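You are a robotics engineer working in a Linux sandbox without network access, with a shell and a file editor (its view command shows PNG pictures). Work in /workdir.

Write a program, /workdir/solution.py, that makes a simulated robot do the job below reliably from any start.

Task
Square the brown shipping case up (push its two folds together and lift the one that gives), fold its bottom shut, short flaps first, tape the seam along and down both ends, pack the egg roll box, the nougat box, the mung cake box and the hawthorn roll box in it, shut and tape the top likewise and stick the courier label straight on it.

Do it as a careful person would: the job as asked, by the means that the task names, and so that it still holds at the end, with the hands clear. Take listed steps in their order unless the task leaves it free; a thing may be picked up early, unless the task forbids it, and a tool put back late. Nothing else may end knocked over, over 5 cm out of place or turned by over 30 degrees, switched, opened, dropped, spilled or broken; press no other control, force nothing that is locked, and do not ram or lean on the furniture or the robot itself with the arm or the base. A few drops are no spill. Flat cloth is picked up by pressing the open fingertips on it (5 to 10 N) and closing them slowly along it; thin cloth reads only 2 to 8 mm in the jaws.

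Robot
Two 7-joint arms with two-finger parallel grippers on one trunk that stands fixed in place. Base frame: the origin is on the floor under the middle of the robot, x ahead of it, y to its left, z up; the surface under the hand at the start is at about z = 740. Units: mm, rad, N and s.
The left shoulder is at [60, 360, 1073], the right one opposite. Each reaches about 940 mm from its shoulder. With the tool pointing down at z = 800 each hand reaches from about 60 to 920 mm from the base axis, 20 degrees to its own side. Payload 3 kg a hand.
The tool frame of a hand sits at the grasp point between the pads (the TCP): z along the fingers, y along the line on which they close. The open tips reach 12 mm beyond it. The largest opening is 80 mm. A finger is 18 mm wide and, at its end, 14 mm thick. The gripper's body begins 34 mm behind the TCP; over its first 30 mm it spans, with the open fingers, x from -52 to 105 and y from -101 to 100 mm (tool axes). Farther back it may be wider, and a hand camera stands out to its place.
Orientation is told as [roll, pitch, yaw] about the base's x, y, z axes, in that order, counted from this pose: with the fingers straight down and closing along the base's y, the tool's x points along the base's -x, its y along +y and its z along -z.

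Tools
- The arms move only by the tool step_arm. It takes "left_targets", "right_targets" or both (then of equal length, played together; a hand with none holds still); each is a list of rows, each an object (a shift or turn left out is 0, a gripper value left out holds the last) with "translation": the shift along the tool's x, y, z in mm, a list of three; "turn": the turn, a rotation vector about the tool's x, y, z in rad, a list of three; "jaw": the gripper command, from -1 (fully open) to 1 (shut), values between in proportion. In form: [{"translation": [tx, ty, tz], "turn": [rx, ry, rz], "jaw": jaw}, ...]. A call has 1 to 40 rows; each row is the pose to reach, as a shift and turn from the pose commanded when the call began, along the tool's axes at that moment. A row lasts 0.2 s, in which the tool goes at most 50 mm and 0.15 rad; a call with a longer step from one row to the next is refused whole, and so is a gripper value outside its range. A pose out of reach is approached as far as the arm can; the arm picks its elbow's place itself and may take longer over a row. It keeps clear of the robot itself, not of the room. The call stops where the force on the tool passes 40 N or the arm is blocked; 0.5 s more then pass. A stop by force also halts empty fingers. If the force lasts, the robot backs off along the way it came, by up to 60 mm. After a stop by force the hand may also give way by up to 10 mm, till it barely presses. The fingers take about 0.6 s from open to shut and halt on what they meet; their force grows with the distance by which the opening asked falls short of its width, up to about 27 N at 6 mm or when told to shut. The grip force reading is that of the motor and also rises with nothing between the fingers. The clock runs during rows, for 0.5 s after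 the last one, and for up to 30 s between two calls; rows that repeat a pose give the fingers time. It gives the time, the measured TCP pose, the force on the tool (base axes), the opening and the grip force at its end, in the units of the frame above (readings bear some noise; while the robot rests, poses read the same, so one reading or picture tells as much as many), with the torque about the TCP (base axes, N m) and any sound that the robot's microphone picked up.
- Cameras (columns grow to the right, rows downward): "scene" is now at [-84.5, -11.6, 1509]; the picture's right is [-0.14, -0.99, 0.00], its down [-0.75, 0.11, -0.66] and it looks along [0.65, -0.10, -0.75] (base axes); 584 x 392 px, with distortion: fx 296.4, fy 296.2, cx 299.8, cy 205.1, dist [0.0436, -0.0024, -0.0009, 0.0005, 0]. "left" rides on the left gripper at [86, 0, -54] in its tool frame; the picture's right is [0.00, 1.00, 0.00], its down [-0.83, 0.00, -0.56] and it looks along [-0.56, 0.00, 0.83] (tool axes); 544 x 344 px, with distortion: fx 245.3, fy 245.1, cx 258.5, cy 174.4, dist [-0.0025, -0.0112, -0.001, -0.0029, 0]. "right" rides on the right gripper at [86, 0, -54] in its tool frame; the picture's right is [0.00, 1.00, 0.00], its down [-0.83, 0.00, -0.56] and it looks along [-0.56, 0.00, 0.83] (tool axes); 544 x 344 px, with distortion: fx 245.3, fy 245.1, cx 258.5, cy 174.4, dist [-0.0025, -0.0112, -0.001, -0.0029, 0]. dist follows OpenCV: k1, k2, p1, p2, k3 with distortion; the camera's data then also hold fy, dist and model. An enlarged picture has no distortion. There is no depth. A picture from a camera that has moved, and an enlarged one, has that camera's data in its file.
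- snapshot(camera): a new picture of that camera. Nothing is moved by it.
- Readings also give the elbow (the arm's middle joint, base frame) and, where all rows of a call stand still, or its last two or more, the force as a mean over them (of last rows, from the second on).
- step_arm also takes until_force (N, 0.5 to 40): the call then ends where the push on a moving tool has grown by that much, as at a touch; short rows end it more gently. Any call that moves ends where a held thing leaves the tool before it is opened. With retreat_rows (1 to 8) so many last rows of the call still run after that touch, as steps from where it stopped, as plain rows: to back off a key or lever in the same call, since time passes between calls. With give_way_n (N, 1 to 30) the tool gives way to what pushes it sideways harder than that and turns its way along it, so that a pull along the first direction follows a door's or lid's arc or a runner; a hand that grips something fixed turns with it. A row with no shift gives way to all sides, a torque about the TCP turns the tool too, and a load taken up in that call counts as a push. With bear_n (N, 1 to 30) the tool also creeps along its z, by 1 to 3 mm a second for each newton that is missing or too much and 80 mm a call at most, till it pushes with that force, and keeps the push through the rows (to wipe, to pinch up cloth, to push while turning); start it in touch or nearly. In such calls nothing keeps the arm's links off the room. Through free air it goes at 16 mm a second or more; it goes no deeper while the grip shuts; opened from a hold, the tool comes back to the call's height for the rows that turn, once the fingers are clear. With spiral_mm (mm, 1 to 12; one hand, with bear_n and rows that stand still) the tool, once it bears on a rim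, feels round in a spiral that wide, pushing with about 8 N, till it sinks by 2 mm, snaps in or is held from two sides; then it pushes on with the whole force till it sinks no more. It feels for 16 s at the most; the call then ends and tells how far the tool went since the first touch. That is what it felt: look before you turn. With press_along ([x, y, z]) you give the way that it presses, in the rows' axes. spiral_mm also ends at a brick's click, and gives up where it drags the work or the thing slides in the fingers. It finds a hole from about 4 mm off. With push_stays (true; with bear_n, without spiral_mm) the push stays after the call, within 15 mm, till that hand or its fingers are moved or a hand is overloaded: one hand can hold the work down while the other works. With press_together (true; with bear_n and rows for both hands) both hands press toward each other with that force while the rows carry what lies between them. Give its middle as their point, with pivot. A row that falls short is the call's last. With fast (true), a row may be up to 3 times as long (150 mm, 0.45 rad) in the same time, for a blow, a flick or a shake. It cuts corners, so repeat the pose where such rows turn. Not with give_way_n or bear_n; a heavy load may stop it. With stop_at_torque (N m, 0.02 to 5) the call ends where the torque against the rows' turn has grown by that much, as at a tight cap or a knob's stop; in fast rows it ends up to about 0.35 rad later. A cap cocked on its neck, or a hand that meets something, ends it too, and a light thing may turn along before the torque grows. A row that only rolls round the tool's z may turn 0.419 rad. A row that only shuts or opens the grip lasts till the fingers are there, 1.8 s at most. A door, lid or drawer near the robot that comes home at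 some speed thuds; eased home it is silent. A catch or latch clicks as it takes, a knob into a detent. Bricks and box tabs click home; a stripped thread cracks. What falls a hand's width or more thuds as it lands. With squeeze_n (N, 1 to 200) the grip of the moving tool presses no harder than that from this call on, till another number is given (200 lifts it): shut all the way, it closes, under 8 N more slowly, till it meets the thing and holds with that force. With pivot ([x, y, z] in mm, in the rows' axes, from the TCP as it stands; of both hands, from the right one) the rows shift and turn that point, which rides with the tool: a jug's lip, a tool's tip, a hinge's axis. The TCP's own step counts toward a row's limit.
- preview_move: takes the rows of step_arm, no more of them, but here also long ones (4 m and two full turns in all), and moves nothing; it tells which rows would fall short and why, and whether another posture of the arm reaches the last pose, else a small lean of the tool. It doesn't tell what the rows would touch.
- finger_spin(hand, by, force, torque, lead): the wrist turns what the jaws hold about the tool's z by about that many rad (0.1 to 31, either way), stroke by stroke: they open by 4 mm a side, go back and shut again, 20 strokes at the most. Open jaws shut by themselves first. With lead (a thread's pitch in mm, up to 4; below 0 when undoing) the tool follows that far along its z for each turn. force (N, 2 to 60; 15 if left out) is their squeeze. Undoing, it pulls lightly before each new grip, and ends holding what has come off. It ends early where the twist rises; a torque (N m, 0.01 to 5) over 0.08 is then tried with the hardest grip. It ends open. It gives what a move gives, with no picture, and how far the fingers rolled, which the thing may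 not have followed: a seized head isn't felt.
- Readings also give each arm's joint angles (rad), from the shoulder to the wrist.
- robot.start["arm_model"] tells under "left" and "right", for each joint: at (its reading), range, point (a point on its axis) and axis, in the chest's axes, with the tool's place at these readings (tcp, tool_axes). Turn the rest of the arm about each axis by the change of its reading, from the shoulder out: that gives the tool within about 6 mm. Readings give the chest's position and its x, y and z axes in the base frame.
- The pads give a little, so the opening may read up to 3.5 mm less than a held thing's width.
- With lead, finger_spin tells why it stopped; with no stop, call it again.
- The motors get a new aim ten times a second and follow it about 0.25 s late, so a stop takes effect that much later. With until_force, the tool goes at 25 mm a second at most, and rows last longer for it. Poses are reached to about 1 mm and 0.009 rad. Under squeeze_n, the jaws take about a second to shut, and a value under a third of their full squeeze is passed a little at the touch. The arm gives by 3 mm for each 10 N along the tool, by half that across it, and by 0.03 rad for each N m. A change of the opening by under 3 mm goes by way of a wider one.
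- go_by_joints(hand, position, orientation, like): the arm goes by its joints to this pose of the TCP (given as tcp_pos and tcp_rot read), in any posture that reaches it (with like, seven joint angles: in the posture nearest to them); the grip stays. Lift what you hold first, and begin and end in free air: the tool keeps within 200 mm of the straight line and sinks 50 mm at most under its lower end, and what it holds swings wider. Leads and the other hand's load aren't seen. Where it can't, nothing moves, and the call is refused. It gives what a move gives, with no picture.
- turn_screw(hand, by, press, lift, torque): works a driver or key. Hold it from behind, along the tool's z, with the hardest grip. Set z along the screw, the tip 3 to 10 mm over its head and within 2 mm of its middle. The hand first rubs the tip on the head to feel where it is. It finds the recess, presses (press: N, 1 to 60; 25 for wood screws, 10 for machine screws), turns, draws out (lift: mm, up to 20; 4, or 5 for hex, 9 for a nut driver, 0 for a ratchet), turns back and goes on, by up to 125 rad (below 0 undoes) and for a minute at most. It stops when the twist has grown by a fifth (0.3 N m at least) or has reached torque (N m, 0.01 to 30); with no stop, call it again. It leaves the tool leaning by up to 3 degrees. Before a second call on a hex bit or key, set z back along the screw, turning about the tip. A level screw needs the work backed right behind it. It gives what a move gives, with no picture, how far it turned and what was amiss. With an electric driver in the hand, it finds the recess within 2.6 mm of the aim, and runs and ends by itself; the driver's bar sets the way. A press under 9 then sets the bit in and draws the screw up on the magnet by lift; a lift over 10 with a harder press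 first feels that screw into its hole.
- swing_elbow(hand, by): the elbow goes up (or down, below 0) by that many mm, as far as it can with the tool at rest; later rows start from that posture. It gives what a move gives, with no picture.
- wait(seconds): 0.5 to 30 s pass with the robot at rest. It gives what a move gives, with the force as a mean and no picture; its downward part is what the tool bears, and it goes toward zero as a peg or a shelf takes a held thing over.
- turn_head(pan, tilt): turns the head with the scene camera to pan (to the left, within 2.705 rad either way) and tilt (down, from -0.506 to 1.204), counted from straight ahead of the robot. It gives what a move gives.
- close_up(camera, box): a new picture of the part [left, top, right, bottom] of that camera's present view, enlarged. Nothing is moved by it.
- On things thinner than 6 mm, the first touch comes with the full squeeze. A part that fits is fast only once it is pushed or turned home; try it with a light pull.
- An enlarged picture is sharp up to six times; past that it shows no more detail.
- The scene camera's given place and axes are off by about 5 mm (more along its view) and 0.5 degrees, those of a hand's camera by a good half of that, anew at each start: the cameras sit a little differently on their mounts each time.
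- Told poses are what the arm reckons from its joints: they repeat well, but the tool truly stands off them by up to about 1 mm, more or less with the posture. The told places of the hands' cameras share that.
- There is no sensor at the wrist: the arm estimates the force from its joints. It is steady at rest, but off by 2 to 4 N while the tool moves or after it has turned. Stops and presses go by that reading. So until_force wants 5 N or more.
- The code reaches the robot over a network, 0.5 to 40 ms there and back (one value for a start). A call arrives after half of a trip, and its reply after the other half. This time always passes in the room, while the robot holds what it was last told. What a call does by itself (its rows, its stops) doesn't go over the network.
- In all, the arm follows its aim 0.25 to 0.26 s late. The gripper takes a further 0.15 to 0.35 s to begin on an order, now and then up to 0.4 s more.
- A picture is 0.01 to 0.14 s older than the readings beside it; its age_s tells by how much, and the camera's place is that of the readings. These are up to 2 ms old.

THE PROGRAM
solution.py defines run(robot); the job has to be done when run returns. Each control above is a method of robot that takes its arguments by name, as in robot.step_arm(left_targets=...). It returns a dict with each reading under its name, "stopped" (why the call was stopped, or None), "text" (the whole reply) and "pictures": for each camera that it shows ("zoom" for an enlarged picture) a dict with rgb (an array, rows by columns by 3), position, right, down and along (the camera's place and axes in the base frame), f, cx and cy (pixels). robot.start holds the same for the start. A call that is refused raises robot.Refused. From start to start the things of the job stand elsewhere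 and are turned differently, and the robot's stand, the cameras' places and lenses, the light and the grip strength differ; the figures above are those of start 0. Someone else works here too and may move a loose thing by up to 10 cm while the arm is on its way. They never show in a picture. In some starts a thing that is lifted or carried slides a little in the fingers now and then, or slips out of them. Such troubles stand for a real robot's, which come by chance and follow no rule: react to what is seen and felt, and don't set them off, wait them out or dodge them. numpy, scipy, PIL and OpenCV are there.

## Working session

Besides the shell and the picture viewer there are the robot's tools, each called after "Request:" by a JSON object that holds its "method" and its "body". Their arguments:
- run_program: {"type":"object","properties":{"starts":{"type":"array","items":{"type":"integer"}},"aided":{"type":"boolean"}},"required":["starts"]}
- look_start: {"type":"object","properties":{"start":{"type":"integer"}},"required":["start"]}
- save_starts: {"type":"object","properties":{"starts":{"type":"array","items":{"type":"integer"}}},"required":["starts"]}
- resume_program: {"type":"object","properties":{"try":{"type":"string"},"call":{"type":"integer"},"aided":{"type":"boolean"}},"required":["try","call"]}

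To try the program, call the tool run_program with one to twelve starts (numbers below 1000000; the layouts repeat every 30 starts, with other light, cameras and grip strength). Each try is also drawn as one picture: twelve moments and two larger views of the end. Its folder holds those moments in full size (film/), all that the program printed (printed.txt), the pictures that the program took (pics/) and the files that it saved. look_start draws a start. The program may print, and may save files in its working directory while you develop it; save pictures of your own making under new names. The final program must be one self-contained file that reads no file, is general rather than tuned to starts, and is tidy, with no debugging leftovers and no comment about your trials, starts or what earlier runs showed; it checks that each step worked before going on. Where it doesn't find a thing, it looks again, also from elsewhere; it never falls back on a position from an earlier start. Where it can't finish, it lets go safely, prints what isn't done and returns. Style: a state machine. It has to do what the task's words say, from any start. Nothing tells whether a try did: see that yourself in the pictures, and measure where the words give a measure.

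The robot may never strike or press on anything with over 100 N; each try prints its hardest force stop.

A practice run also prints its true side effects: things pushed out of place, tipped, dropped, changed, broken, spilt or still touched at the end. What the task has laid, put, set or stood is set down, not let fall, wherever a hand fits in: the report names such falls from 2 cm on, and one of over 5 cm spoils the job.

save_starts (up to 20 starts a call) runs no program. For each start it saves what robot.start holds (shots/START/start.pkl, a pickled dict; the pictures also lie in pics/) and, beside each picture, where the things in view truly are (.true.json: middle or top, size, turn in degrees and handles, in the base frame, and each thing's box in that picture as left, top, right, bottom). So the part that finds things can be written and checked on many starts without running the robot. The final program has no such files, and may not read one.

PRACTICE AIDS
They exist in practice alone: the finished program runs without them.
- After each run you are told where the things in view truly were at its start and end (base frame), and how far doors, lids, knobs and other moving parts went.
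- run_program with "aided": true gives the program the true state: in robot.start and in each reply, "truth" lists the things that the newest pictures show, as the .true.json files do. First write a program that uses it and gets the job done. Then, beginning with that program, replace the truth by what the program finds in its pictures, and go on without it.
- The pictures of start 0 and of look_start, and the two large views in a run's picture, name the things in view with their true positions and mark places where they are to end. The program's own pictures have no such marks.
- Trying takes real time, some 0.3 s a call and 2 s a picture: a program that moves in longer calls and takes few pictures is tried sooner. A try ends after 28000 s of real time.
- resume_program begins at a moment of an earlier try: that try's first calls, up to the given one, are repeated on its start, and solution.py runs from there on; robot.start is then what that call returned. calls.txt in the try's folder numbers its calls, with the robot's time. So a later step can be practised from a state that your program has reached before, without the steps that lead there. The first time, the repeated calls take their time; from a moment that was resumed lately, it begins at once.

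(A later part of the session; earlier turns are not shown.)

```bash
cd /workdir && wc -l src/*.py && cat src/c2_eyes.py
```

```text
  232 src/a_base.py
   58 src/b_things.py
  230 src/c1_pictures.py
  232 src/c2_eyes.py
  147 src/d_moves.py
  795 src/e_job.py
 1694 total


# ---------------------------------------------------------------- eyes

class Eyes:
    """Finds the things of the job by fitting their outlines to pictures."""

    def __init__(self, arms):
        self.arms = arms
        self.mounts = {camera: np.zeros(6) for camera in ("scene", *HANDS)}
        self.calibrated = False
        self.overview = None

    def snapshot(self, camera):
        return View(self.arms.robot.snapshot(camera=camera)["pictures"][camera], self.mounts[camera])

    def close_up(self, point, width):
        """The part of the head's view that is about width mm wide around a point."""
        whole = self.overview = self.overview or self.snapshot("scene")
        half = np.minimum(np.array([1 / 2, 1 / 3]) * width * whole.picture["f"] / whole.depth(point),
                          whole.size / 2 - 1)
        centre = np.clip(whole.project(point), half, whole.size - 1 - half)
        reply = self.arms.robot.close_up(camera="scene", box=[int(v) for v in (*(centre - half), *(centre + half))])
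        return View(reply["pictures"]["zoom"], self.mounts["scene"])

    def from_above(self, hand, point, towards, height, distance=170):
        """Takes a hand's camera to a height over the table, short of a point and looking towards it."""
        way = heading(towards)
        p = at_height(point, TABLE + height - 54) - (distance - 86) * way
        # Near the end of its reach, the wrist leans back towards the shoulder.
        away = at_height(p - SHOULDER[hand], 0)
        lean = np.clip((np.linalg.norm(away) - 770) / 3.6, 0, 30)
        self.arms.travel(**{hand: (p, tool_axes(leaning(-unit(away), lean), -way), 80)})
        return self.snapshot(hand)

    def lookouts(self, hand, point, width, bearings):
        """Views of a part of the table: the head's, and for as long as more are wanted, a hand's from several sides."""
        yield self.close_up(point, width)
        for towards in bearings:
            view = self.from_above(hand, point, towards, 430)
            self.arms.rest(hand)
            yield view

    @staticmethod
    def find(views, colour, model, starts, spread, reach, step, turns, enough):
        """The best fit from several starts in the first view that shows enough of the outline, or None."""
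        for view in views:
            fits = [fit([view], colour, model, search(view, colour, model, start, reach, step, turns),
                        spread, 1.4 * step) for start in starts]
            values, share = max(fits, key=lambda result: result[1])
            if share >= enough:
                return values
        return None

    def calibrate(self, blank):
        """Learns how the three cameras truly sit from their views of the flat case."""
        views = [self.close_up(blank.middle, 750)]
        for hand, bearings in (("right", (0, 170)), ("left", (-20,))):
            views += [self.from_above(hand, blank.middle, towards, 360) for towards in bearings]
            self.arms.rest(hand)
        _, share = fit(views, "card", tube_shape, [*blank.point(-75)[:2], blank.angle, 2], [40, 40, 15, 0.1], 25,
                       list(self.mounts.values()))
        self.calibrated = share > 0.7
        if not self.calibrated:
            for mount in self.mounts.values():
                mount[:] = 0

    def table_edge(self):
        """How far ahead the table begins, or None."""
        x = np.arange(180, 520, 3)
        grid = np.array([[[ahead, aside, TABLE] for aside in range(-300, 251, 10)] for ahead in x], float)
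        for view in self.lookouts("right", np.array([350, -25, TABLE]), 900, (180,)):
            table = view.sample(COLOURS["table"](view), view.project(grid)).mean(axis=1)
            steps = np.convolve(table, np.repeat([1, -1], 6) / 6, "valid")
            if steps.max() > 0.25:
                return x[steps.argmax() + 6]
        return None

    # ------------------------------------------------------------ the case

    def lying_case(self, slopes):
        """The flat or opened case, by the middle of the wall that it lies on, or None."""
        values = self.find(self.lookouts("right", np.array([490, -200, TABLE + 40]), 950, (0, 50)), "card", tube_shape,
                           [[490, -130, -90, slope] for slope in slopes], [40, 40, 15, 0.1 if slopes == [2] else 12],
                           (220, 260), 15, range(-72, 73, 8), 0.75)
        return None if values is None else Place(values[:2], values[2], slope=values[3])

    def has_moved(self, case):
        """Whether the head sees card beyond the outline of the flat case."""
        view = self.close_up(case.point(75), 750)
        solids = tube_shape([*case.middle[:2], case.angle, 2])
        weights, normals = view.outline(solids, 5)
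        points = weights @ np.vstack(solids)
        beyond = view.project(points) + normals * 10 * view.picture["f"] / view.depth(points)[:, None]
        return np.mean(view.sample(COLOURS["card"](view), beyond) > 0.6) > 0.1

    def standing_case(self, rim, flaps, near, hands_free=True):
        """The standing case with its flaps at about one of the given sets of angles, or None."""
        point = near.point(height=rim / 2 + 20)
        views = self.lookouts("right", point, 750, (75, 30) if hands_free else ())
        values = self.find(views, "card", lambda v: case_shape(v, rim),
                           [[*near.middle[:2], near.angle, 0, 0, *angles] for angles in flaps],
                           [40, 40, 15, 2, 3] + [10] * 4, 135, 12, range(-40, 41, 8), 0.72)
        return None if values is None else Place(values[:2], values[2], rim=rim, flaps=values[5:])

    def held_case(self, case):
        """The case whose flaps the left hand holds down, seen past that hand by the right one, or None."""
        views = (self.from_above("right", case.middle, towards, case.rim + 240, 270) for towards in (85, 100))
        values = self.find(views, "card", lambda v: case_shape(v, case.rim),
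                           [[*case.middle[:2], case.angle, 0, 0, *SHUT]],
                           [15, 15, 6, 2, 3] + [0.5] * 4, 16, 8, (-6, -3, 0, 3, 6), 0.5)
        self.arms.rest("right")
        return None if values is None else Place(values[:2], values[2], rim=case.rim, flaps=np.array(SHUT))

    def upright_case(self, near):
        """The open, upright case, or None. Bottom up it would have the same outline, but show its tape."""
        case = self.standing_case(RIM_UPRIGHT, [OPEN], near)
        return None if not case or self.seam_is_taped(Place(case.middle, case.angle, rim=RIM_BOTTOM_UP), ()) else case

    @staticmethod
    def shows_tape(view, line, across):
        """Whether the card is redder to both sides of a line of points, all along it, than farther out."""
        def redness(offsets):
            return view.sample(view.red, view.project(line[:, None] + np.outer(offsets, across))).mean(axis=1)

        bare = redness((-58, -50, 50, 58))
        return min(np.mean(redness(side * np.array([4, 6, 8])) > bare + 0.04) for side in (-1, 1)) >= 0.75

    def seam_is_taped(self, case, bearings=(60, 100)):
        seam = np.array([case.point(along, 0, case.rim + CARD / 2) for along in range(-95, 96, 10)])
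        return any(self.shows_tape(view, seam, case.across)
                   for view in self.lookouts("right", case.point(height=case.rim), 500, bearings))

    def end_is_taped(self, case, hand):
        """Whether tape runs down the end of the case that is on a hand's side."""
        leg = np.array([case.point(SIDE[hand] * HALF_LONG, 0, case.rim - depth) for depth in range(9, 34, 3)])
        view = self.from_above(hand, leg[0], 90 * SIDE[hand] - 15, case.rim + 150, 165)
        self.arms.rest(hand)
        return self.shows_tape(view, leg, case.across)

    # ------------------------------------------------------------ the gun, the boxes and the label

    def gun(self, near=None):
        """The gun, face up (1) or down (-1); with near, as the right hand sees it from where it is."""
        def shape(face):
            return lambda values: gun_shape(values, face)

        if near:
            values = self.find([self.snapshot("right")], "gun", shape(near.face), [[*near.middle[:2], near.angle]],
                               [30, 30, 15], 48, 8, range(-18, 19, 6), 0.6)
            return None if values is None else Place(values[:2], values[2], face=near.face)
        for centre, bearings in (([520, -520], (0, -25)), ([520, -80], (30, 60))):
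            for view in self.lookouts("right", at_height(centre, TABLE), 800, bearings):
                for face in (1, -1):
                    values = self.find([view], "gun", shape(face), [[*centre, 0]], [30, 30, 15], 280, 10,
                                       range(-175, 180, 7), 0.75)
                    if values is not None:
                        return Place(values[:2], wrap(values[2]), face=face)
        return None

    def handle(self):
        """The slope of the held gun's handle against the tool's x axis and its place on the z axis, or None."""
        picture = self.arms.robot.snapshot(camera="right")["pictures"]["right"]
        rgb = cv2.GaussianBlur(picture["rgb"].astype(np.float32), (0, 0), 1)
        logs = np.log(rgb + 8)
        rows, middle = np.arange(30, 310, 4), int(picture["cx"])
        # A part of the handle that has come too close to the lens shows black.
        light = logs[rows, middle, 0]
        rows = rows[light > light.max() - 1][1:55]
        redness = (2 * logs[..., 0] - logs[..., 1] - logs[..., 1:].max(axis=2))[rows]
        typical = np.median(redness[:, middle - 20:middle + 20], axis=1, keepdims=True)
        if len(rows) < 6 or np.median(typical) < 0.6:
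            return None
        widths = 0
        for half in (np.s_[:, middle:], np.s_[:, middle - 1::-1]):
            # Each edge lies where red falls most steeply against green, near the end of the red run.
            run = np.cumprod(redness[half] > 0.6 * typical, axis=1).sum(axis=1, keepdims=True)
            fall = np.maximum(-np.diff((rgb[rows, :, 0] - rgb[rows, :, 1])[half]), 0)
            columns = np.arange(fall.shape[1]) + 1
            weights = (fall * (np.abs(columns - 1 - run) <= 5)) ** 4 + 1e-9
            widths = widths + weights @ columns / weights.sum(axis=1)
        line = theilslopes(widths, rows, method="joint")
        ends = rows[[0, -1]]
        rays = picture["along"] + np.outer((ends - picture["cy"]) / picture["f"], picture["down"])
        points = picture["position"] + rays * (21.2 * picture["f"] / (line.slope * ends + line.intercept))[:, None]
        p, axes = self.arms.pose("right")
        x, _, z = ((points - p) @ axes).T
        slope, height = np.polyfit(x, z, 1)
        return np.array([np.degrees(np.arctan(slope)), height])

    def box(self, name, near=None):
        """A box that lies flat or on its side; with near, as the left hand sees it from where it is."""
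        height = BOXES[name]
        sizes, spread = [(48, height), (height, 48)], [20, 20, 15, 2.5, 0.3, 0.3]
        if near:
            values = self.find([self.snapshot("left")], name, box_shape,
                               [[*near.middle[:2], near.angle, 7, *size] for size in sizes], spread,
                               42, 6, range(-20, 21, 10), 0.6)
        else:
            for centre, bearings in (([570, 190], (0, -30)), ([520, -100], (-20,))):
                values = self.find(self.lookouts("left", at_height(centre, TABLE), 800, bearings), name, box_shape,
                                   [[*centre, 0, 7, *size] for size in sizes], spread, 300, 10, range(0, 180, 15), 0.62)
                if values is not None:
                    break
        return None if values is None else Place(values[:2], values[2],
                                                 foot=values[3], width=values[4], height=values[5])

    def is_packed(self, name, case):
        """Whether the left hand, from above the case, sees the box's colour within the walls."""
        view = self.snapshot("left")
        grid = np.array([[case.point(a, b, 50) for a in range(-104, 105, 4)] for b in range(-68, 69, 4)])
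        return (view.sample(COLOURS[name](view), view.project(grid)) > 0.5).sum() * 4 * 4 > 700

    def label(self, near=None):
        """The label on its feeder, pointing away from its free end; with near, as the right hand sees it."""
        if near:
            values = self.find([self.snapshot("right")], "label", label_shape,
                               [[*near.middle[:2], near.angle, FEEDER_TOP]], [20, 20, 15, 0.5],
                               36, 6, range(-20, 21, 10), 0.7)
        else:
            values = self.find(self.lookouts("right", np.array([730, -90, TABLE + FEEDER_TOP]), 750, (20, 50)), "label",
                               label_shape, [[730, -90, 0, FEEDER_TOP]], [20, 20, 15, 0.5], (210, 240), 10,
                               range(-60, 61, 15), 0.85)
        return None if values is None else Place(values[:2], values[2])

    def stuck_label(self, case):
        """The label on top of the case, or None."""
        top = case.rim + CARD / 2
        values = self.find(self.lookouts("right", case.point(0, 38, top), 450, (30, 80)), "stuck label", label_shape,
                           [[*case.point(0, 20)[:2], case.angle, top]], [20, 20, 15, 0.5],
                           70, 7, range(-90, 90, 12), 0.7)
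        return None if values is None else Place(values[:2], values[2])
```

View /tmp/chk0.png

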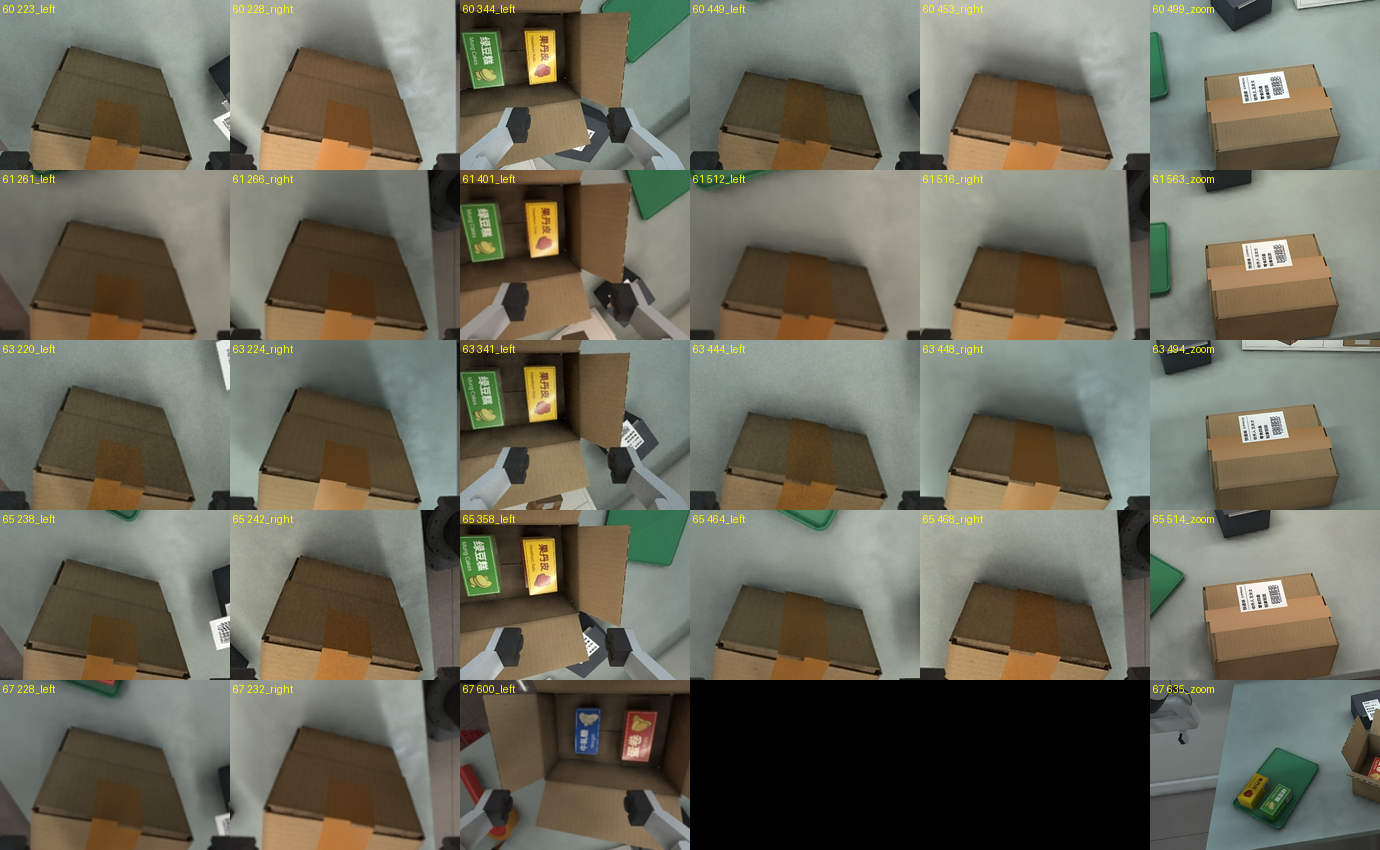

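View /tmp/chk1.png

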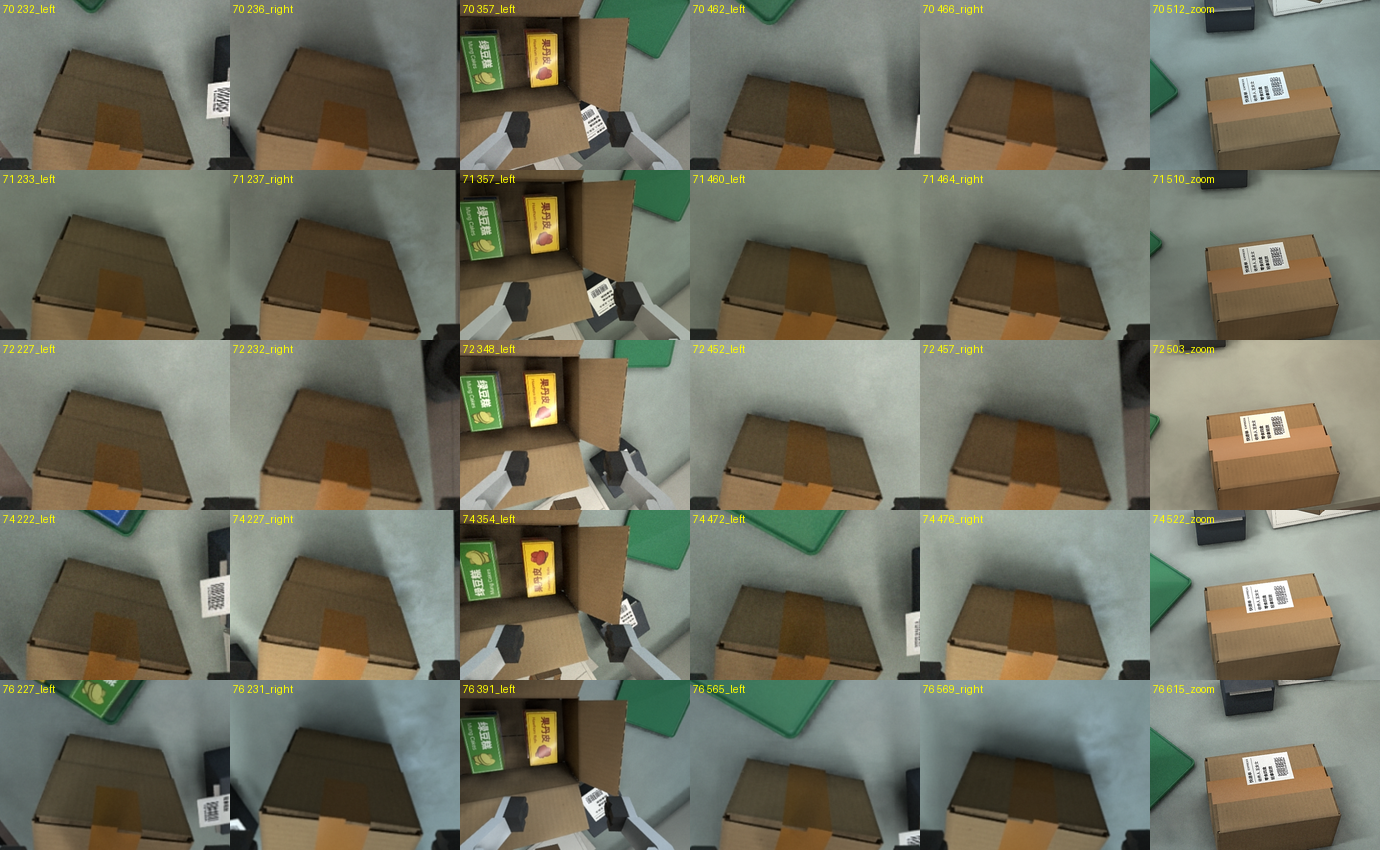

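```bash
cd /workdir && cat src/e_job.py | sed -n 1,120p; grep -n "def " src/e_job.py; ls runs/085_start67/pics | tail -70 | tr '\n' ' '
```

```text
# ---------------------------------------------------------------- the job

class Job:
    """The state machine. Each state looks, does one step, checks it and returns the name of the next state."""

    # For each state: what it achieves, and the state to go on from after a setback.
    STATES = {
        "begin": ("looking the table over", "begin"),
        "clear_gun": ("laying the tape gun aside", "clear_gun"),
        "lay_out": ("laying the flat case out", "lay_out"),
        "square": ("squaring the case", "lay_out"),
        "stand": ("standing the case bottom up", "stand"),
        "shut_bottom": ("folding the bottom shut", "shut_bottom"),
        "tape_bottom": ("taping the bottom", "shut_bottom"),
        "turn_over": ("turning the case upright", "turn_over"),
        "open_top": ("opening the top", "open_top"),
        "pack": ("packing the boxes", "pack"),
        "shut_top": ("folding the top shut", "shut_top"),
        "tape_top": ("taping the top", "shut_top"),
        "label": ("sticking the label on", "label"),
        "return_gun": ("putting the tape gun back", "return_gun"),
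    }
    TRIES = 6

    def __init__(self, robot):
        self.arms = Arms(robot)
        self.eyes = Eyes(self.arms)
        self.setbacks = Counter()
        self.put_down = None  # how to be rid of what the hands hold
        self.spots = {}
        self.gun_home = None
        self.first_hold = None  # how the gun's handle lay in the fingers when they shut on it
        self.after_gun = "lay_out"
        self.case = None
        self.unused_label = None
        self.packed = []
        self.stacks = [0.0] * len(STACKS)

    def run(self, state="begin"):
        while state:
            try:
                state = getattr(self, state)()
            except (Setback, self.arms.robot.Refused) as setback:
                state = self.recover(state, setback)

    def recover(self, state, setback):
        """Frees the hands and tells the state to go on from."""
        doing, again = self.STATES[state]
        print(f"Setback while {doing}: {setback}.")
        self.let_go()
        self.setbacks[again] += 1
        if self.setbacks[again] < self.TRIES:
            if state.startswith("tape"):
                self.after_gun, again = again, "clear_gun"
            return again
        steps = list(self.STATES)
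        left = [self.STATES[step][0] for step in steps[steps.index(state):]]
        print("Not done:", ", ".join(left if state == "return_gun" else left[:-1]) + ".")
        return "return_gun" if self.gun_home and state != "return_gun" else None

    def let_go(self):
        """Sets down what is held, draws each hand back along its fingers and takes it aside."""
        arms = self.arms
        put_down, self.put_down = self.put_down, None
        if put_down:
            with suppress(Setback):
                put_down()
        for hand in reversed(HANDS):
            p, axes = arms.aim[hand]
            if p[2] < 1020:
                with suppress(Setback):
                    arms.move(step=15, **{hand: [(p - 25 * axes[:, 2], None), (p - 70 * axes[:, 2] + 60 * UP, None)]})
            try:
                arms.rest(hand)
            except Setback:
                with suppress(Setback):
                    arms.swing(hand, (arms.REST[hand][0], FINGERS_DOWN), arms.REST[hand][1])

    def begin(self):
        self.arms.call("turn_head", pan=-0.15, tilt=0.85)
        self.arms.rest(*HANDS)
        edge = need(self.eyes.table_edge(), "the table's edge is not to be seen")
        spots = self.spots = {name: Place([max(x, edge + margin), y], angle)
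                              for name, (x, y, angle, margin) in SPOTS.items()}
        self.unused_label = self.eyes.label()
        # The hand must not meet a spread flap as it takes a box.
        crowded = any((spots["case"].middle - box.middle) @ spots["case"].along < 255
                      for box in filter(None, map(self.eyes.box, BOXES)))
        spots["pack"] = spots["roomy" if crowded else "case"]
        return "clear_gun"

    def close_in(self, hand, thing, hover, heights, look):
        """Lowers a hand towards a thing, looking at each height; tells where it lies, or None if it has gone."""
        for height in heights:
            self.arms.travel(**{hand: hover(thing, height)})
            seen = look(thing)
            if not seen or height == heights[-1] and not seen.is_at(thing, 8, 6):
                return None
            thing = seen
        return thing

    # ------------------------------------------------------------ the gun

    def clear_gun(self):
        """Lays the gun aside, where the hands will not meet it."""
        gun = need(self.eyes.gun(), "the gun is not to be seen")
        if gun.face < 0 or not gun.is_at(self.spots["gun"], 25, 12):
            self.pick_gun()
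            self.put_gun(self.spots["gun"])
        return self.after_gun

    def return_gun(self):
        self.pick_gun()
        self.put_gun(self.gun_home)
        need(need(self.eyes.gun(), "the gun is not to be seen").is_at(self.gun_home, 25, 12),
             "the gun is not in its place")
        return None

27:    def __init__(self, robot):
41:    def run(self, state="begin"):
48:    def recover(self, state, setback):
63:    def let_go(self):
81:    def begin(self):
94:    def close_in(self, hand, thing, hover, heights, look):
106:    def clear_gun(self):
114:    def return_gun(self):
121:    def pick_gun(self):
151:    def gun_slide(self):
157:    def put_gun(self, place):
171:    def right_gun(self, gun):
176:        def raised(place, camera, angle, pitch=0.0, above=0.0):
208:    def lay_out(self):
224:    def slide(self, blank):
227:        def over(place, height):
246:    def square(self):
255:    def lift_fold(self, case, push):
259:        def stop(angle, squeeze):
265:        def lift(angle, squeeze):
270:        def squeezing(steps, step):
287:    def bend_over(self, case, first):
293:        def shift(angle):
296:        def brace(angle, press, give=0.0):
301:        def cradle(angle, squeeze, lower):
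330:    def clamp(self, poses):
339:    def lower_case(self):
344:    def release(self, place, *steps):
353:    def reach_ends(self, case, poses, go):
359:    def stand(self):
368:        def poses(middle, angle, roll, half=108):
383:    def turn_over(self):
391:        def poses(point, angle, roll, half=109):
406:    def case_at(self, spot, rim, flaps):
415:    def carry(self, case, spot):
420:        def poses(place, lift, half=109):
431:    def open_top(self):
442:    def spread_long_flaps(self, case, angle):
453:    def spread_short_flaps(self, case):
464:    def shut_bottom(self):
468:    def shut_top(self):
472:    def shut(self, rim, untouched, again):
488:    def fold_short_flaps(self, case, first, last):
500:    def hold_short_flaps(self, case):
504:        def on_own_flap(angle, above=0.0):
508:        def on_both_flaps(angle, above=0.0):
517:    def elbow_out(self, case, **other):
523:    def fold_long_flaps(self, case, far, near, holding):
546:    def tape_bottom(self):
550:    def tape_top(self):
554:    def tape(self, case):
562:        def take_back():
587:    def ease_elbow_out(self, pose):
598:    def left_off(self, case):
604:    def lay_tape(self, case, slide):
609:        def roll(*places, step=5):
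615:        def hold(height):
660:    def pack(self):
671:    def look_in(self, case, name, stack):
679:    def put_in(self, case, name, stack):
697:    def pick_box(self, name):
701:        def grip(place, above=0.0):
704:        def put(place):
731:    def label(self):
748:    def pick_label(self):
762:    def lay_label(self, case):
778:    def press_label(self, label, top):
782:        def dab(along, height, gap):
794:def run(robot):
572_left.json 572_left.png 574_left.json 574_left.png 577_zoom.json 577_zoom.png 580_left.json 580_left.png 582_left.json 582_left.png 585_zoom.json 585_zoom.png 588_left.json 588_left.png 590_left.json 590_left.png 597_zoom.json 597_zoom.png 600_left.json 600_left.png 603_zoom.json 603_zoom.png 606_left.json 606_left.png 608_left.json 608_left.png 611_zoom.json 611_zoom.png 614_left.json 614_left.png 616_left.json 616_left.png 619_zoom.json 619_zoom.png 622_left.json 622_left.png 624_left.json 624_left.png 627_zoom.json 627_zoom.png 630_left.json 630_left.png 632_left.json 632_left.png 635_zoom.json 635_zoom.png 638_left.json 638_left.png 640_left.json 640_left.png 644_zoom.json 644_zoom.png 647_left.json 647_left.png 649_left.json 649_left.png 656_zoom.json 656_zoom.png 659_right.json 659_right.png 661_right.json 661_right.png 665_right.json 665_right.png 667_right.json 667_right.png 670_right.json 670_right.png 677_zoom.json 677_zoom.png 
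```

```bash
cd /workdir && cat src/c1_pictures.py; cat dev/hand_all.py | head -50
```

```text
# ---------------------------------------------------------------- pictures

def ramp(value, low, high):
    return np.clip((value - low) / (high - low), 0, 1)


# How much each pixel of a view looks like a thing, from 0 to 1.
COLOURS = {
    "table": lambda v: ramp(np.hypot(v.red, v.blue), 0.16, 0.06) * ramp(v.light, -0.6, -0.2),
    "card": lambda v: ramp(np.minimum(v.red, -v.blue), 0, 0.26),
    "gun": lambda v: ramp(v.red + v.blue, 0.1, 0.8),
    "label": lambda v: ramp(v.light, -0.45, 0.4),
    "stuck label": lambda v: ramp(v.light, -0.1, 0.3) * ramp(v.red - v.blue, 0.5, 0.15),
    "egg roll box": lambda v: ramp(v.red + v.blue, 0, 0.5),
    "nougat box": lambda v: ramp(v.blue, 0.1, 0.45),
    "mung cake box": lambda v: np.minimum.reduce([ramp(v.red - v.blue, -0.5, 0.1), ramp(v.blue, -0.1, -0.5),
                                                  ramp(v.red, 0.1, -0.2)]),
    "hawthorn roll box": lambda v: ramp(v.blue, -0.45, -1.1) * ramp(v.red, -0.2, 0.1),
}


class View:
    """A picture with its camera. Its colours are logarithms of ratios to the table's colour in the same picture.

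    The mount is how far the camera truly sits off its given place: a shift and a turn in its own axes."""

    def __init__(self, picture, mount):
        self.picture = picture
        self.mount = mount
        self.size = np.array(picture["rgb"].shape[1::-1])
        self.axes = np.c_[picture["right"], picture["down"], picture["along"]]
        logs = np.log(cv2.GaussianBlur(picture["rgb"].astype(np.float32), (0, 0), 0.6) + 8)
        logs -= self.table_colour(logs)
        self.red, self.blue, self.light = logs[..., 0] - logs[..., 1], logs[..., 2] - logs[..., 1], logs.max(axis=2)

    def table_colour(self, logs):
        x, y = np.mgrid[310:900:8, -750:450:8].reshape(2, -1)
        pixels = self.project(np.c_[x, y, np.full(len(x), TABLE)])
        column, row = pixels[self.shows(pixels)].astype(int).T
        samples = logs[row, column] if len(row) > 50 else logs.reshape(-1, 3)
        cast = samples[:, ::2] - samples[:, 1:2]
        usual = np.array([-0.07, -0.05])
        for width in (0.18, 0.08, 0.05):
            distance = np.linalg.norm(cast - usual, axis=1)
            alike = distance < max(width, np.percentile(distance, 5))
            usual = np.median(cast[alike], axis=0)
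        return np.median(samples[alike], axis=0)

    def depth(self, points):
        return np.maximum((points - self.picture["position"]) @ self.axes[:, 2], 20)

    def project(self, points, mount=None):
        mount, lens = self.mount if mount is None else mount, self.picture
        own = (points - lens["position"]) @ self.axes - mount[:3]
        own = own - np.cross(np.radians(mount[3:]), own)
        x, y = np.moveaxis(own[..., :2] / np.maximum(own[..., 2:], 20), -1, 0)
        k1, k2, p1, p2, _ = lens.get("dist", np.zeros(5))
        r2 = np.minimum(x * x + y * y, 2.5)
        scale = 1 + r2 * (k1 + r2 * k2)
        return np.stack([
            lens["cx"] + lens["f"] * (x * scale + 2 * p1 * x * y + p2 * (r2 + 2 * x * x)),
            lens["cy"] + lens.get("fy", lens["f"]) * (y * scale + 2 * p2 * x * y + p1 * (r2 + 2 * y * y))], -1)

    def shows(self, pixels):
        return ((pixels >= 2) & (pixels < self.size - 2)).all(axis=-1)

    @staticmethod
    def sample(image, pixels):
        pixels = pixels.reshape(len(pixels), -1, 2).astype(np.float32)
        return cv2.remap(image.astype(np.float32), pixels[..., 0], pixels[..., 1], cv2.INTER_LINEAR)

    def outline(self, solids, spacing):
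        """Points on the outline of convex solids, as weights on their corners, and the outward normals there."""
        corners = np.vstack(solids)
        pixels = self.project(corners).astype(np.float32)
        firsts = np.cumsum([0] + [len(solid) for solid in solids])
        hulls = [a + cv2.convexHull(pixels[a:b], returnPoints=False)[:, 0] for a, b in zip(firsts, firsts[1:])]
        weights, normals, way = [], [], 0.0
        for hull in hulls:
            for i, j in zip(hull, np.roll(hull, -1)):
                side = pixels[j] - pixels[i]
                normal = np.array([side[1], -side[0]]) / max(np.linalg.norm(side), 1e-6)
                length = np.linalg.norm(side) * self.depth(corners[i]) / self.picture["f"]
                for share in np.arange(way, length, spacing) / max(length, 1e-6):
                    beside = tuple(map(float, pixels[i] + share * side + 1.5 * normal))
                    if all(cv2.pointPolygonTest(pixels[other], beside, False) < 0 for other in hulls):
                        weights.append(np.bincount([i, j], [1 - share, share], len(corners)))
                        normals.append(normal)
                way = (way - length) % spacing
        return np.reshape(weights, (-1, len(corners))), np.reshape(normals, (-1, 2))

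    def edges(self, image, solids, reach):
        """Where the image steps down within reach mm of the outline: weights, normals, pixels, and the share found."""
        weights, normals = self.outline(solids, 5)
        points = weights @ np.vstack(solids)
        pixels = self.project(points)
        shown = self.shows(pixels)
        if shown.sum() < 8:
            return weights[:0], normals[:0], pixels[:0], 0.0
        weights, normals, pixels = weights[shown], normals[shown], pixels[shown]
        width = max(1.5, reach * self.picture["f"] / self.depth(points).mean())
        offsets = np.arange(-int(4 * width), int(4 * width) + 1) / 4
        places = pixels[:, None] + offsets[:, None] * normals[:, None]
        step = sum(self.sample(image, places - d * normals[:, None]) - self.sample(image, places + d * normals[:, None])
                   for d in (0.7, 1.5)) / 2
        best = (step * (1 - 0.3 * (offsets / width) ** 2)).argmax(axis=1)
        rows = np.arange(len(best))
        good = (step[rows, best] > 0.25) & self.shows(places[rows, best]) & (np.abs(offsets[best]) < offsets[-1])
        return weights[good], normals[good], places[rows, best][good], good.sum() / max(shown.sum(), len(shown) / 2)


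def search(view, colour, model, start, reach, step, turns):
    """The place near start at which a model's outline best borders a colour; values begin with x, y and angle."""
    scale = view.picture["f"] / view.depth(at_height(start, TABLE + 50))
    image = cv2.GaussianBlur(COLOURS[colour](view), (0, 0), max(0.5, step * scale / 2.5))
    x, y = (np.arange(-int(r / step), int(r / step) + 1) * step for r in np.broadcast_to(reach, 2))
    shifts = np.stack(np.meshgrid(x, y, [0.0]), -1).reshape(-1, 1, 3)
    best = -np.inf, None
    for by in turns:
        values = np.array(start, float)
        values[2] += by
        solids = model(values)
        weights, normals = view.outline(solids, 2 * step)
        points = weights @ np.vstack(solids) + shifts
        pixels = view.project(points)
        aside = normals * (0.8 * step * view.picture["f"] / view.depth(points))[..., None]
        scores = ((view.sample(image, pixels - aside) - view.sample(image, pixels + aside))
                  * view.shows(pixels + aside)).mean(axis=1)
        values[:2] += shifts[scores.argmax(), 0, :2]
        if scores.max() > best[0]:
            best = scores.max(), values
    return best[1]


def fit(views, colour, model, start, spread, reach, mounts=()):
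    """Fits a model's outline to the edges of a colour; tells the values and the share of the outline that was found.

    Each value may differ from its start by about its spread. The given camera mounts are corrected along the way."""
    images = [COLOURS[colour](view) for view in views]
    count = len(start)
    prior = np.r_[start, np.zeros(6 * len(mounts))]
    spread = np.r_[spread, [3, 3, 4, 0.4, 0.4, 0.4] * len(mounts)]
    values = np.concatenate([start, *mounts]).astype(float)
    for width in np.geomspace(reach, 3, 5):
        found = [view.edges(image, model(values[:count]), width) for view, image in zip(views, images)]

        def misses(trial):
            for mount, part in zip(mounts, trial[count:].reshape(-1, 6)):
                mount[:] = part
            corners = np.vstack(model(trial[:count]))
            off = np.concatenate([((view.project(weights @ corners) - pixels) * normals).sum(axis=1)
                                  for view, (weights, normals, pixels, _) in zip(views, found)])
            # Stray edges count for little.
            return np.r_[off / (1 + (3 * off / width) ** 2) ** 0.4 / 1.5, (trial - prior) / spread]

        values = least_squares(misses, values, x_scale=spread, max_nfev=12).x
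        misses(values)
    return values[:count], min(view.edges(image, model(values[:count]), 3)[3] for view, image in zip(views, images))


# ---------------------------------------------------------------- shapes

def block(place, along, across, height):
    return np.array([place.point(a, b, h) for a in along for b in across for h in height])


def sheet(edge, reach):
    """A piece of card that runs from an edge (two points) along a vector."""
    half = unit(np.cross(edge[1] - edge[0], reach)) * CARD / 2
    return np.array([end + part * reach + side * half for end in edge for part in (0, 1) for side in (-1, 1)])


def gun_shape(values, face=1):
    """The red parts of the gun: the hub of its roll and its handle. Face down (-1), its plate hides some of both."""
    gun = Place(values[:2], values[2])
    section = [(10.6 * side, 16 * up) for side in (-1, 1) for up in (-0.7, 0.7)] \
        + [(6.4 * side, 16 * up) for side in (-1, 1) for up in (-1, 1)]
    arc, front = (range(0, 360, 15), -60) if face > 0 else (range(-150, -29, 15), -72)
    return [np.array([gun.point(36 * cos(a), 36 * sin(a), 53) for a in arc]),
            np.array([gun.point(u, face * GUN_GRIP[1] + v, GUN_GRIP[2] + h)
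                      for u in (GUN_TAIL, front) for v, h in section])]


def label_shape(values):
    """Values: x, y, angle and height."""
    return [block(Place(values[:2], values[2]), (-LABEL_LENGTH / 2, LABEL_LENGTH / 2),
                  (-LABEL_WIDTH / 2, LABEL_WIDTH / 2), values[3:4])]


def box_shape(values):
    """Values: x, y, angle, the height of its foot, its width and its height."""
    foot, width, height = values[3:]
    return [block(Place(values[:2], values[2]), (-46, 46), (-width / 2, width / 2), (foot, foot + height))]


def tube_shape(values):
    """The case lying on a long wall. Values: x and y of that wall's middle, angle and the slope of the ends."""
    tube = Place(values[:2], values[2])
    rise = 150 * (tube.along * cos(values[3]) + UP * sin(values[3]))
    ring = [tube.point(a, 0, CARD) + k * rise for a, k in ((-110, 0), (110, 0), (110, 1), (-110, 1))]
    solids = []
    for start, end, flaps in zip(ring, ring[1:] + ring[:1], ((LONG_FLAP_HALF, 126.5), (SHORT_FLAP_HALF, 122.7)) * 2):
        way = unit(end - start)
        middle = (start + end) / 2 + np.cross(tube.across, way) * CARD / 2
        for half, width in ((np.linalg.norm(end - start) / 2 + 1, 50.5), flaps):
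            solids.append(sheet([middle + side * half * way - width * tube.across for side in (-1, 1)],
                                2 * width * tube.across))
    return solids


def case_shape(values, rim):
    """The standing case. Values: x, y, angle, shear of the ends, sway of the lower flaps, and the upper flaps' angles.

    The flaps are the far, near, right and left ones; their angles count inward from upright."""
    case = Place(values[:2], values[2])
    slant = heading(values[2] + 90 + values[3])
    solids = [np.array([case.point(a * (HALF_LONG + 1), 0, h) + b * (HALF_SHORT + CARD / 2) * slant
                        for a in (-1, 1) for b in (-1, 1) for h in (rim - 101, rim - CARD / 2)])]
    for angle, side, is_long in zip(values[5:], (1, -1, 1, -1), (True, True, False, False)):
        out, way = ((side * slant, LONG_FLAP_HALF * case.along) if is_long else
                    (side * case.along, SHORT_FLAP_HALF * slant))
        hinge, drop = case.middle + out * (HALF_SHORT if is_long else HALF_LONG), 0 if is_long else SHORT_FLAP_DROP
        edge = np.array([hinge - way, hinge + way])
        solids.append(sheet(edge + (rim - drop) * UP, FLAP * (UP * cos(angle) - out * sin(angle))))
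        if rim == RIM_BOTTOM_UP:
            solids.append(sheet(edge + (rim - 101 + drop) * UP,
                                -FLAP * UP + (values[4] * case.across if is_long else 0)))
    return solids
import sys, glob, json, numpy as np, cv2, importlib.util
from PIL import Image
sp=importlib.util.spec_from_file_location('sol','/workdir/solution.py'); S=importlib.util.module_from_spec(sp); sp.loader.exec_module(S)
def load(f):
    d=json.load(open(f[:-4]+'.json')); d={k:(np.array(v) if isinstance(v,list) else v) for k,v in d.items()}
    d['rgb']=np.array(Image.open(f).convert('RGB')); return d
class A:
    def __init__(s,p): s.p=p; s.robot=s
    def snapshot(s,camera): return {'pictures':{'right':s.p}}
    def pose(s,h):
        p=s.p; C=np.c_[p['right'],p['down'],p['along']]
        T=np.c_[[0,1,0],[-0.829,0,-0.559],[-0.559,0,0.829]]
        axes=C@T.T
        return p['position']-axes@[86,0,-54],axes
if __name__=='__main__':
  for run in sys.argv[1:]:
    out=[]
    for f in sorted(glob.glob(run+'/pics/*_right.png'),key=lambda f:int(f.split('/')[-1].split('_')[0])):
        p=load(f); a=A(p); e=S.Eyes(a)
        r=p['rgb'][40:200,int(p['cx'])].astype(float)
        if np.mean(r[:,0]>1.8*r[:,1])<0.8: continue
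        h=e.handle()
        if h is not None: out.append('%s z%.0f %.1f/%.1f'%(f.split('/')[-1][:3],a.pose(0)[0][2],*h))
    print(run,' | '.join(out))
```

```bash
cd /workdir && sed -n 658,730p src/e_job.py; cat src/d_moves.py; R=runs/085_start67/pics; python3 dev/mont.py /tmp/m.png 3 0.85 $R/603_zoom.png $R/606_left.png $R/608_left.png $R/611_zoom.png $R/614_left.png $R/616_left.png $R/644_zoom.png $R/647_left.png $R/649_left.png; sed -n 505,565p runs/085_start67/calls.txt | tr '\n' ';'
```

```text
    # ------------------------------------------------------------ packing

    def pack(self):
        """Puts the next box on the lower stack, unless it has slipped into the case."""
        name = next(name for name in BOXES if name not in self.packed)
        stack = int(np.argmin(self.stacks))
        case = self.case_at(self.spots["pack"], RIM_UPRIGHT, [SPREAD])
        slipped_in = self.setbacks["pack"] and self.look_in(case, name, stack)
        self.stacks[stack] += BOXES[name] if slipped_in else self.put_in(case, name, stack)
        self.packed.append(name)
        self.setbacks["pack"] = 0
        return "pack" if len(self.packed) < len(BOXES) else "shut_top"

    def look_in(self, case, name, stack):
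        """Whether a box is to be seen in the case."""
        p, axes = box_in_case(case, stack, self.stacks[stack])
        self.arms.travel(left=(at_height(p, 990), axes))
        seen = self.eyes.is_packed(name, case)
        self.arms.rest("left")
        return seen

    def put_in(self, case, name, stack):
        """Fetches a box, sets it on a stack and tells its height."""
        arms = self.arms
        box = self.pick_box(name)
        case = self.eyes.standing_case(RIM_UPRIGHT, [case.flaps], case, hands_free=False) or case
        need(case.is_at(self.spots["pack"], 25, 10), "the case has moved")
        p, axes = box_in_case(case, stack, self.stacks[stack], box.width, box.height)
        arms.travel(left=(at_height(p, 990), axes))
        arms.move(left=(p + 60 * UP, axes), step=20)
        arms.move(left=(p, axes), step=5, hold=2, feel=10)
        need(arms.gap("left") > 20, f"the {name} has slipped out")
        need(arms.aim["left"][0][2] < p[2] + 20, f"the {name} does not go in")
        self.put_down = None
        arms.grip("left", box.width + 8)
        arms.move(left=[(p + 50 * UP, axes), (at_height(p, 990), axes)], step=15)
        need(self.look_in(case, name, stack), f"the {name} is not to be seen in the case")
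        return box.height

    def pick_box(self, name):
        """Lifts a box and tells how it lay. One that lies too far for the usual grip is first set down nearer."""
        arms = self.arms

        def grip(place, above=0.0):
            return clear_of_feeder(box_grip(place, above, fingers), self.unused_label)

        def put(place):
            if arms.gap("left") > 20:
                arms.travel(left=[(at_height(arms.aim["left"][0], 980), None), grip(place, 200), grip(place, 30)])
                arms.move(left=grip(place, -2), step=4, feel=8)
            self.put_down = None
            arms.grip("left", 62)
            arms.move(left=arms.shifted("left", 80 * UP))

        for _ in range(self.TRIES):
            box = need(self.eyes.box(name), f"the {name} is not to be seen")
            fingers = stretched_fingers(box)
            arms.travel(left=grip(box, 200) + (62,))
            box = self.close_in("left", box, grip, (110, 50), lambda near: self.eyes.box(name, near))
            if box:
                arms.move(left=grip(box, 25))
                if not arms.move(left=grip(box), step=5, hold=1, feel=10) and abs(arms.grip("left", 0) - box.width) < 6:
                    self.put_down = lambda: put(box)
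                    arms.move(left=[grip(box, 20), grip(box, 200)], step=25)
                    if fingers is None:
                        return box
                    put(Place(self.spots["box"].middle, box.angle, foot=0, height=box.height))
                arms.grip("left", 62)
            arms.rest("left")
        raise Setback(f"the {name} is not in the fingers")

    # ------------------------------------------------------------ the label



# ---------------------------------------------------------------- hand poses

def spoke(case, angle):
    """Direction in the lying case's cross-section, at an angle up from its long axis."""
    return case.along * cos(angle) + UP * sin(angle)


def clamp_poses(point, angle, roll, tilt, half):
    """Both hands' poses with the fingertips on the case's ends, half mm to either side of point.

    The cameras are rolled from straight up towards the far side, the wrists tilted towards the cameras."""
    along = heading(angle)
    camera = UP * cos(roll) + np.cross(UP, along) * sin(roll)
    corner = 8 * np.sign(tilt)
    poses = {}
    for hand in HANDS:
        inward = -SIDE[hand] * along
        axes = tool_axes(inward * cos(tilt) - camera * sin(tilt), camera)
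        poses[hand] = point - inward * half + corner * camera - axes @ [corner, 0, 12], axes, 30
    return poses


def both(steps):
    """Turns a list of pairs of poses into a path for each hand."""
    return {hand: [step[hand] for step in steps] for hand in HANDS}


def against_flap(hinge, out, angle, radius, axes, outline, clear=0.0, face=1):
    """TCP at which a finger just touches a flap, the first point of its outline being radius mm from the hinge.

    The flap's angle counts inward from upright; face is 1 for its outer face and -1 for its inner one."""
    along = UP * cos(angle) - out * sin(angle)
    normal = face * (out * cos(angle) + UP * sin(angle))
    points = np.vstack([np.linspace(p, q, 20) for p, q in zip(outline, outline[1:])]) @ axes.T
    offsets = points - points[0]
    depth = (offsets @ normal)[offsets @ along + radius <= FLAP].min()
    return hinge + along * radius + normal * (CARD / 2 + clear - depth) - points[0]


def spread_long(case, hand, angle, clear=0.0, above=0.0):
    """Pose with the fingertips on the inner face of the hand's long flap."""
    out = SIDE[hand] * case.across
    axes = tool_axes(leaning(out, np.interp(angle, [-20, 0], [12, 16])), out)
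    hinge = case.point(height=case.rim) + out * HALF_SHORT
    return against_flap(hinge, out, angle, 52, axes, [[8, 0, 12], [-8, 0, 12]], clear, -1) + above * UP, axes, 40


def fold_long(case, hand, angle, clear=0.0, above=0.0):
    """Pose with the fingertips on the outer face of the hand's long flap."""
    shift, gap, tilt, radius = (45, 80, 25, 70) if hand == "left" else (-50, 40, 30, 58)
    out = SIDE[hand] * case.across
    axes = tool_axes(leaning(out, np.interp(angle, [-35, -8, 22], [0, 0.6 * tilt, tilt])), out)
    hinge = case.point(shift, height=case.rim) + out * HALF_SHORT
    outline = [[-8, 0, 12], [8, 0, 12], [-8, 0, 12], [-9, 0, 10], [-9, 0, -34]]
    p = against_flap(hinge, out, angle, np.interp(angle, [30, 80], [63, radius]), axes, outline, clear)
    return p + above * UP, axes, gap


def at_short(case, hand, angle, face, clear=0.0, above=0.0):
    """Pose with the inner finger on the hand's short flap."""
    out = SIDE[hand] * case.along
    axes = tool_axes(leaning(out, np.interp(angle, [0, 60], [0, 16])), SIDE[hand] * case.across)
    gap = 50 if face < 0 else np.interp(angle, [0, 60], [20, 80])
    pad, back = gap / 2, gap / 2 + 13
    outline = np.array([[0, pad, 12], [0, back, 12]] if face < 0 else
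                       [[0, back, 12], [0, pad, 12], [0, back, 12], [0, back + 1, 0], [0, back + 12, -34]])
    outline[:, 1] *= np.sign(axes[:, 1] @ -out)
    hinge = case.point(height=case.rim - SHORT_FLAP_DROP) + out * HALF_LONG
    p = against_flap(hinge, out, angle, np.interp(angle, [-20, 0], [56, 50]), axes, outline, clear, face)
    return p + above * UP, axes, gap


def hold_top(case, hand, height, along, across, yaw=0.0, tilt=25.0, gap=80):
    """Pose of a hand that leans to its own side, the middle between its fingertips at a place over the shut flaps."""
    out = turn(UP, yaw) @ case.across * SIDE[hand]
    axes = tool_axes(leaning(out, tilt), out)
    return case.point(along, across, case.rim + CARD / 2 + height) - axes @ [8, 0, 12], axes, gap


def gun_pose(case, along, height, lean, reach=ROLLER_REACH):
    """Pose of the right hand with the gun's roller over the seam and its handle leaning ahead."""
    handle = UP * cos(lean) + case.along * sin(lean)
    behind = UP * sin(lean) - case.along * cos(lean)
    roller = case.point(along, 0, case.rim + CARD / 2 + height)
    return roller + reach * handle + ROLLER_LEAD * behind, tool_axes(-case.across, handle)


def gun_grip(gun, above=0.0):
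    return gun.point(*GUN_GRIP) + above * UP, tool_axes(-UP, -gun.along)


def slid(pose, slide):
    """The pose in which the hand holds a thing as it would in the given one, had the thing not slid in the fingers."""
    axes = pose[1] @ turn([0, 1, 0], slide[0])
    return pose[0] - slide[1] * axes[:, 2], axes


def box_grip(box, above=0.0, fingers=None):
    """Pose of the left hand on a box. It leans as it must in the case, unless the fingers' direction is given."""
    camera = heading(wrap(box.angle - 100, 180) + 100)
    return (box.point(height=np.clip(box.foot, 0, 8) + box.height - 2 + above),
            tool_axes(leaning(-camera, 15) if fingers is None else fingers, camera))


def clear_of_feeder(pose, label):
    """Tilts a grip so as to raise that end of the gripper's body which is over the label's feeder, if one is."""
    p, axes = pose
    for side in (-1, 1) if label else ():
        end = p + side * 100 * axes[:, 1] - label.point(38)
        if max(abs(end @ label.along), abs(end @ label.across)) < 85:
            return p, axes @ turn([1, 0, 0], -8 * side)
    return pose


def box_in_case(case, stack, beneath, width=48.0, height=38.0):
    """Pose of the left hand with a box just above a stack in the case that is beneath mm high."""
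    along, lean = STACKS[stack]
    lean *= 1 - beneath / 180
    tip = turn(case.across, lean)
    foot = 10 + max(beneath, 36 - height)
    middle = case.point(along, 0, foot + height / 2 * cos(lean) + width / 2 * abs(sin(lean)))
    return middle + tip @ UP * (height / 2 - 2), tip @ tool_axes(leaning(case.across, 15), -case.across)


def stretched_fingers(box):
    """The direction in which the left hand's fingers reach a box that is too far for the usual grip, else None."""
    p, axes = box_grip(box)
    away = at_height(p - SHOULDER["left"], 0)
    if np.linalg.norm(away - at_height(210 * axes[:, 2], 0)) > 775:
        return leaning(-unit(away), np.clip((np.linalg.norm(away) - 765) / 3.6, 0, 18))
    return None


def label_grip(label, bend, gap, depth=14.0, clear=0.0):
    """Pose with the lower pad under the label's free end, which is bent up and lies depth mm within the fingers."""
    axes = tool_axes(leaning(-label.along, 30), -label.across)
    normal = label.along * sin(60) + UP * cos(60)
    end = label.point(-15 - 30 * cos(bend), 0, FEEDER_TOP + 33 * sin(bend))
    return end + axes[:, 2] * (depth - 12) + normal * (gap / 2 - clear), axes, gap


def over_flap(case, along, height, lean=28.0, gap=0):
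    """Pose of the right hand with the middle between its fingertips over the shut far flap."""
    axes = tool_axes(leaning(case.along, lean), case.across)
    return case.point(along, 38, case.rim + CARD / 2 + height) - 12 * axes[:, 2], axes, gap
505 849.3 s snapshot;506 852.5 s step_arm;507 853.3 s go_by_joints;508 853.3 s close_up;509 855.8 s step_arm;510 856.9 s step_arm;511 856.9 s snapshot;512 858.1 s step_arm;513 858.1 s snapshot;514 861.3 s step_arm;515 862.0 s go_by_joints;516 862.0 s close_up;517 864.4 s step_arm;518 865.6 s step_arm;519 865.6 s snapshot;520 866.8 s step_arm;521 866.8 s snapshot;522 870.0 s step_arm;523 870.8 s go_by_joints;524 870.8 s close_up;525 874.0 s step_arm;526 875.3 s step_arm;527 875.3 s snapshot;528 876.4 s step_arm;529 876.5 s snapshot;530 880.5 s step_arm;531 881.2 s go_by_joints;532 881.2 s close_up;533 884.5 s step_arm;534 885.6 s step_arm;535 885.6 s snapshot;536 886.8 s step_arm;537 886.8 s snapshot;538 890.0 s step_arm;539 890.8 s go_by_joints;540 891.7 s step_arm;541 892.5 s go_by_joints;542 893.4 s step_arm;543 894.1 s go_by_joints;544 894.1 s close_up;545 898.3 s step_arm;546 898.3 s snapshot;547 902.9 s step_arm;548 903.6 s go_by_joints;549 903.6 s close_up;550 906.8 s step_arm;551 908.0 s step_arm;552 908.0 s snapshot;553 909.4 s step_arm;554 909.4 s snapshot;555 913.5 s step_arm;556 914.2 s go_by_joints;557 914.2 s close_up;558 916.6 s step_arm;559 917.7 s step_arm;560 917.8 s snapshot;561 918.9 s step_arm;562 918.9 s snapshot;563 922.0 s step_arm;564 922.7 s go_by_joints;565 922.8 s close_up;
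```

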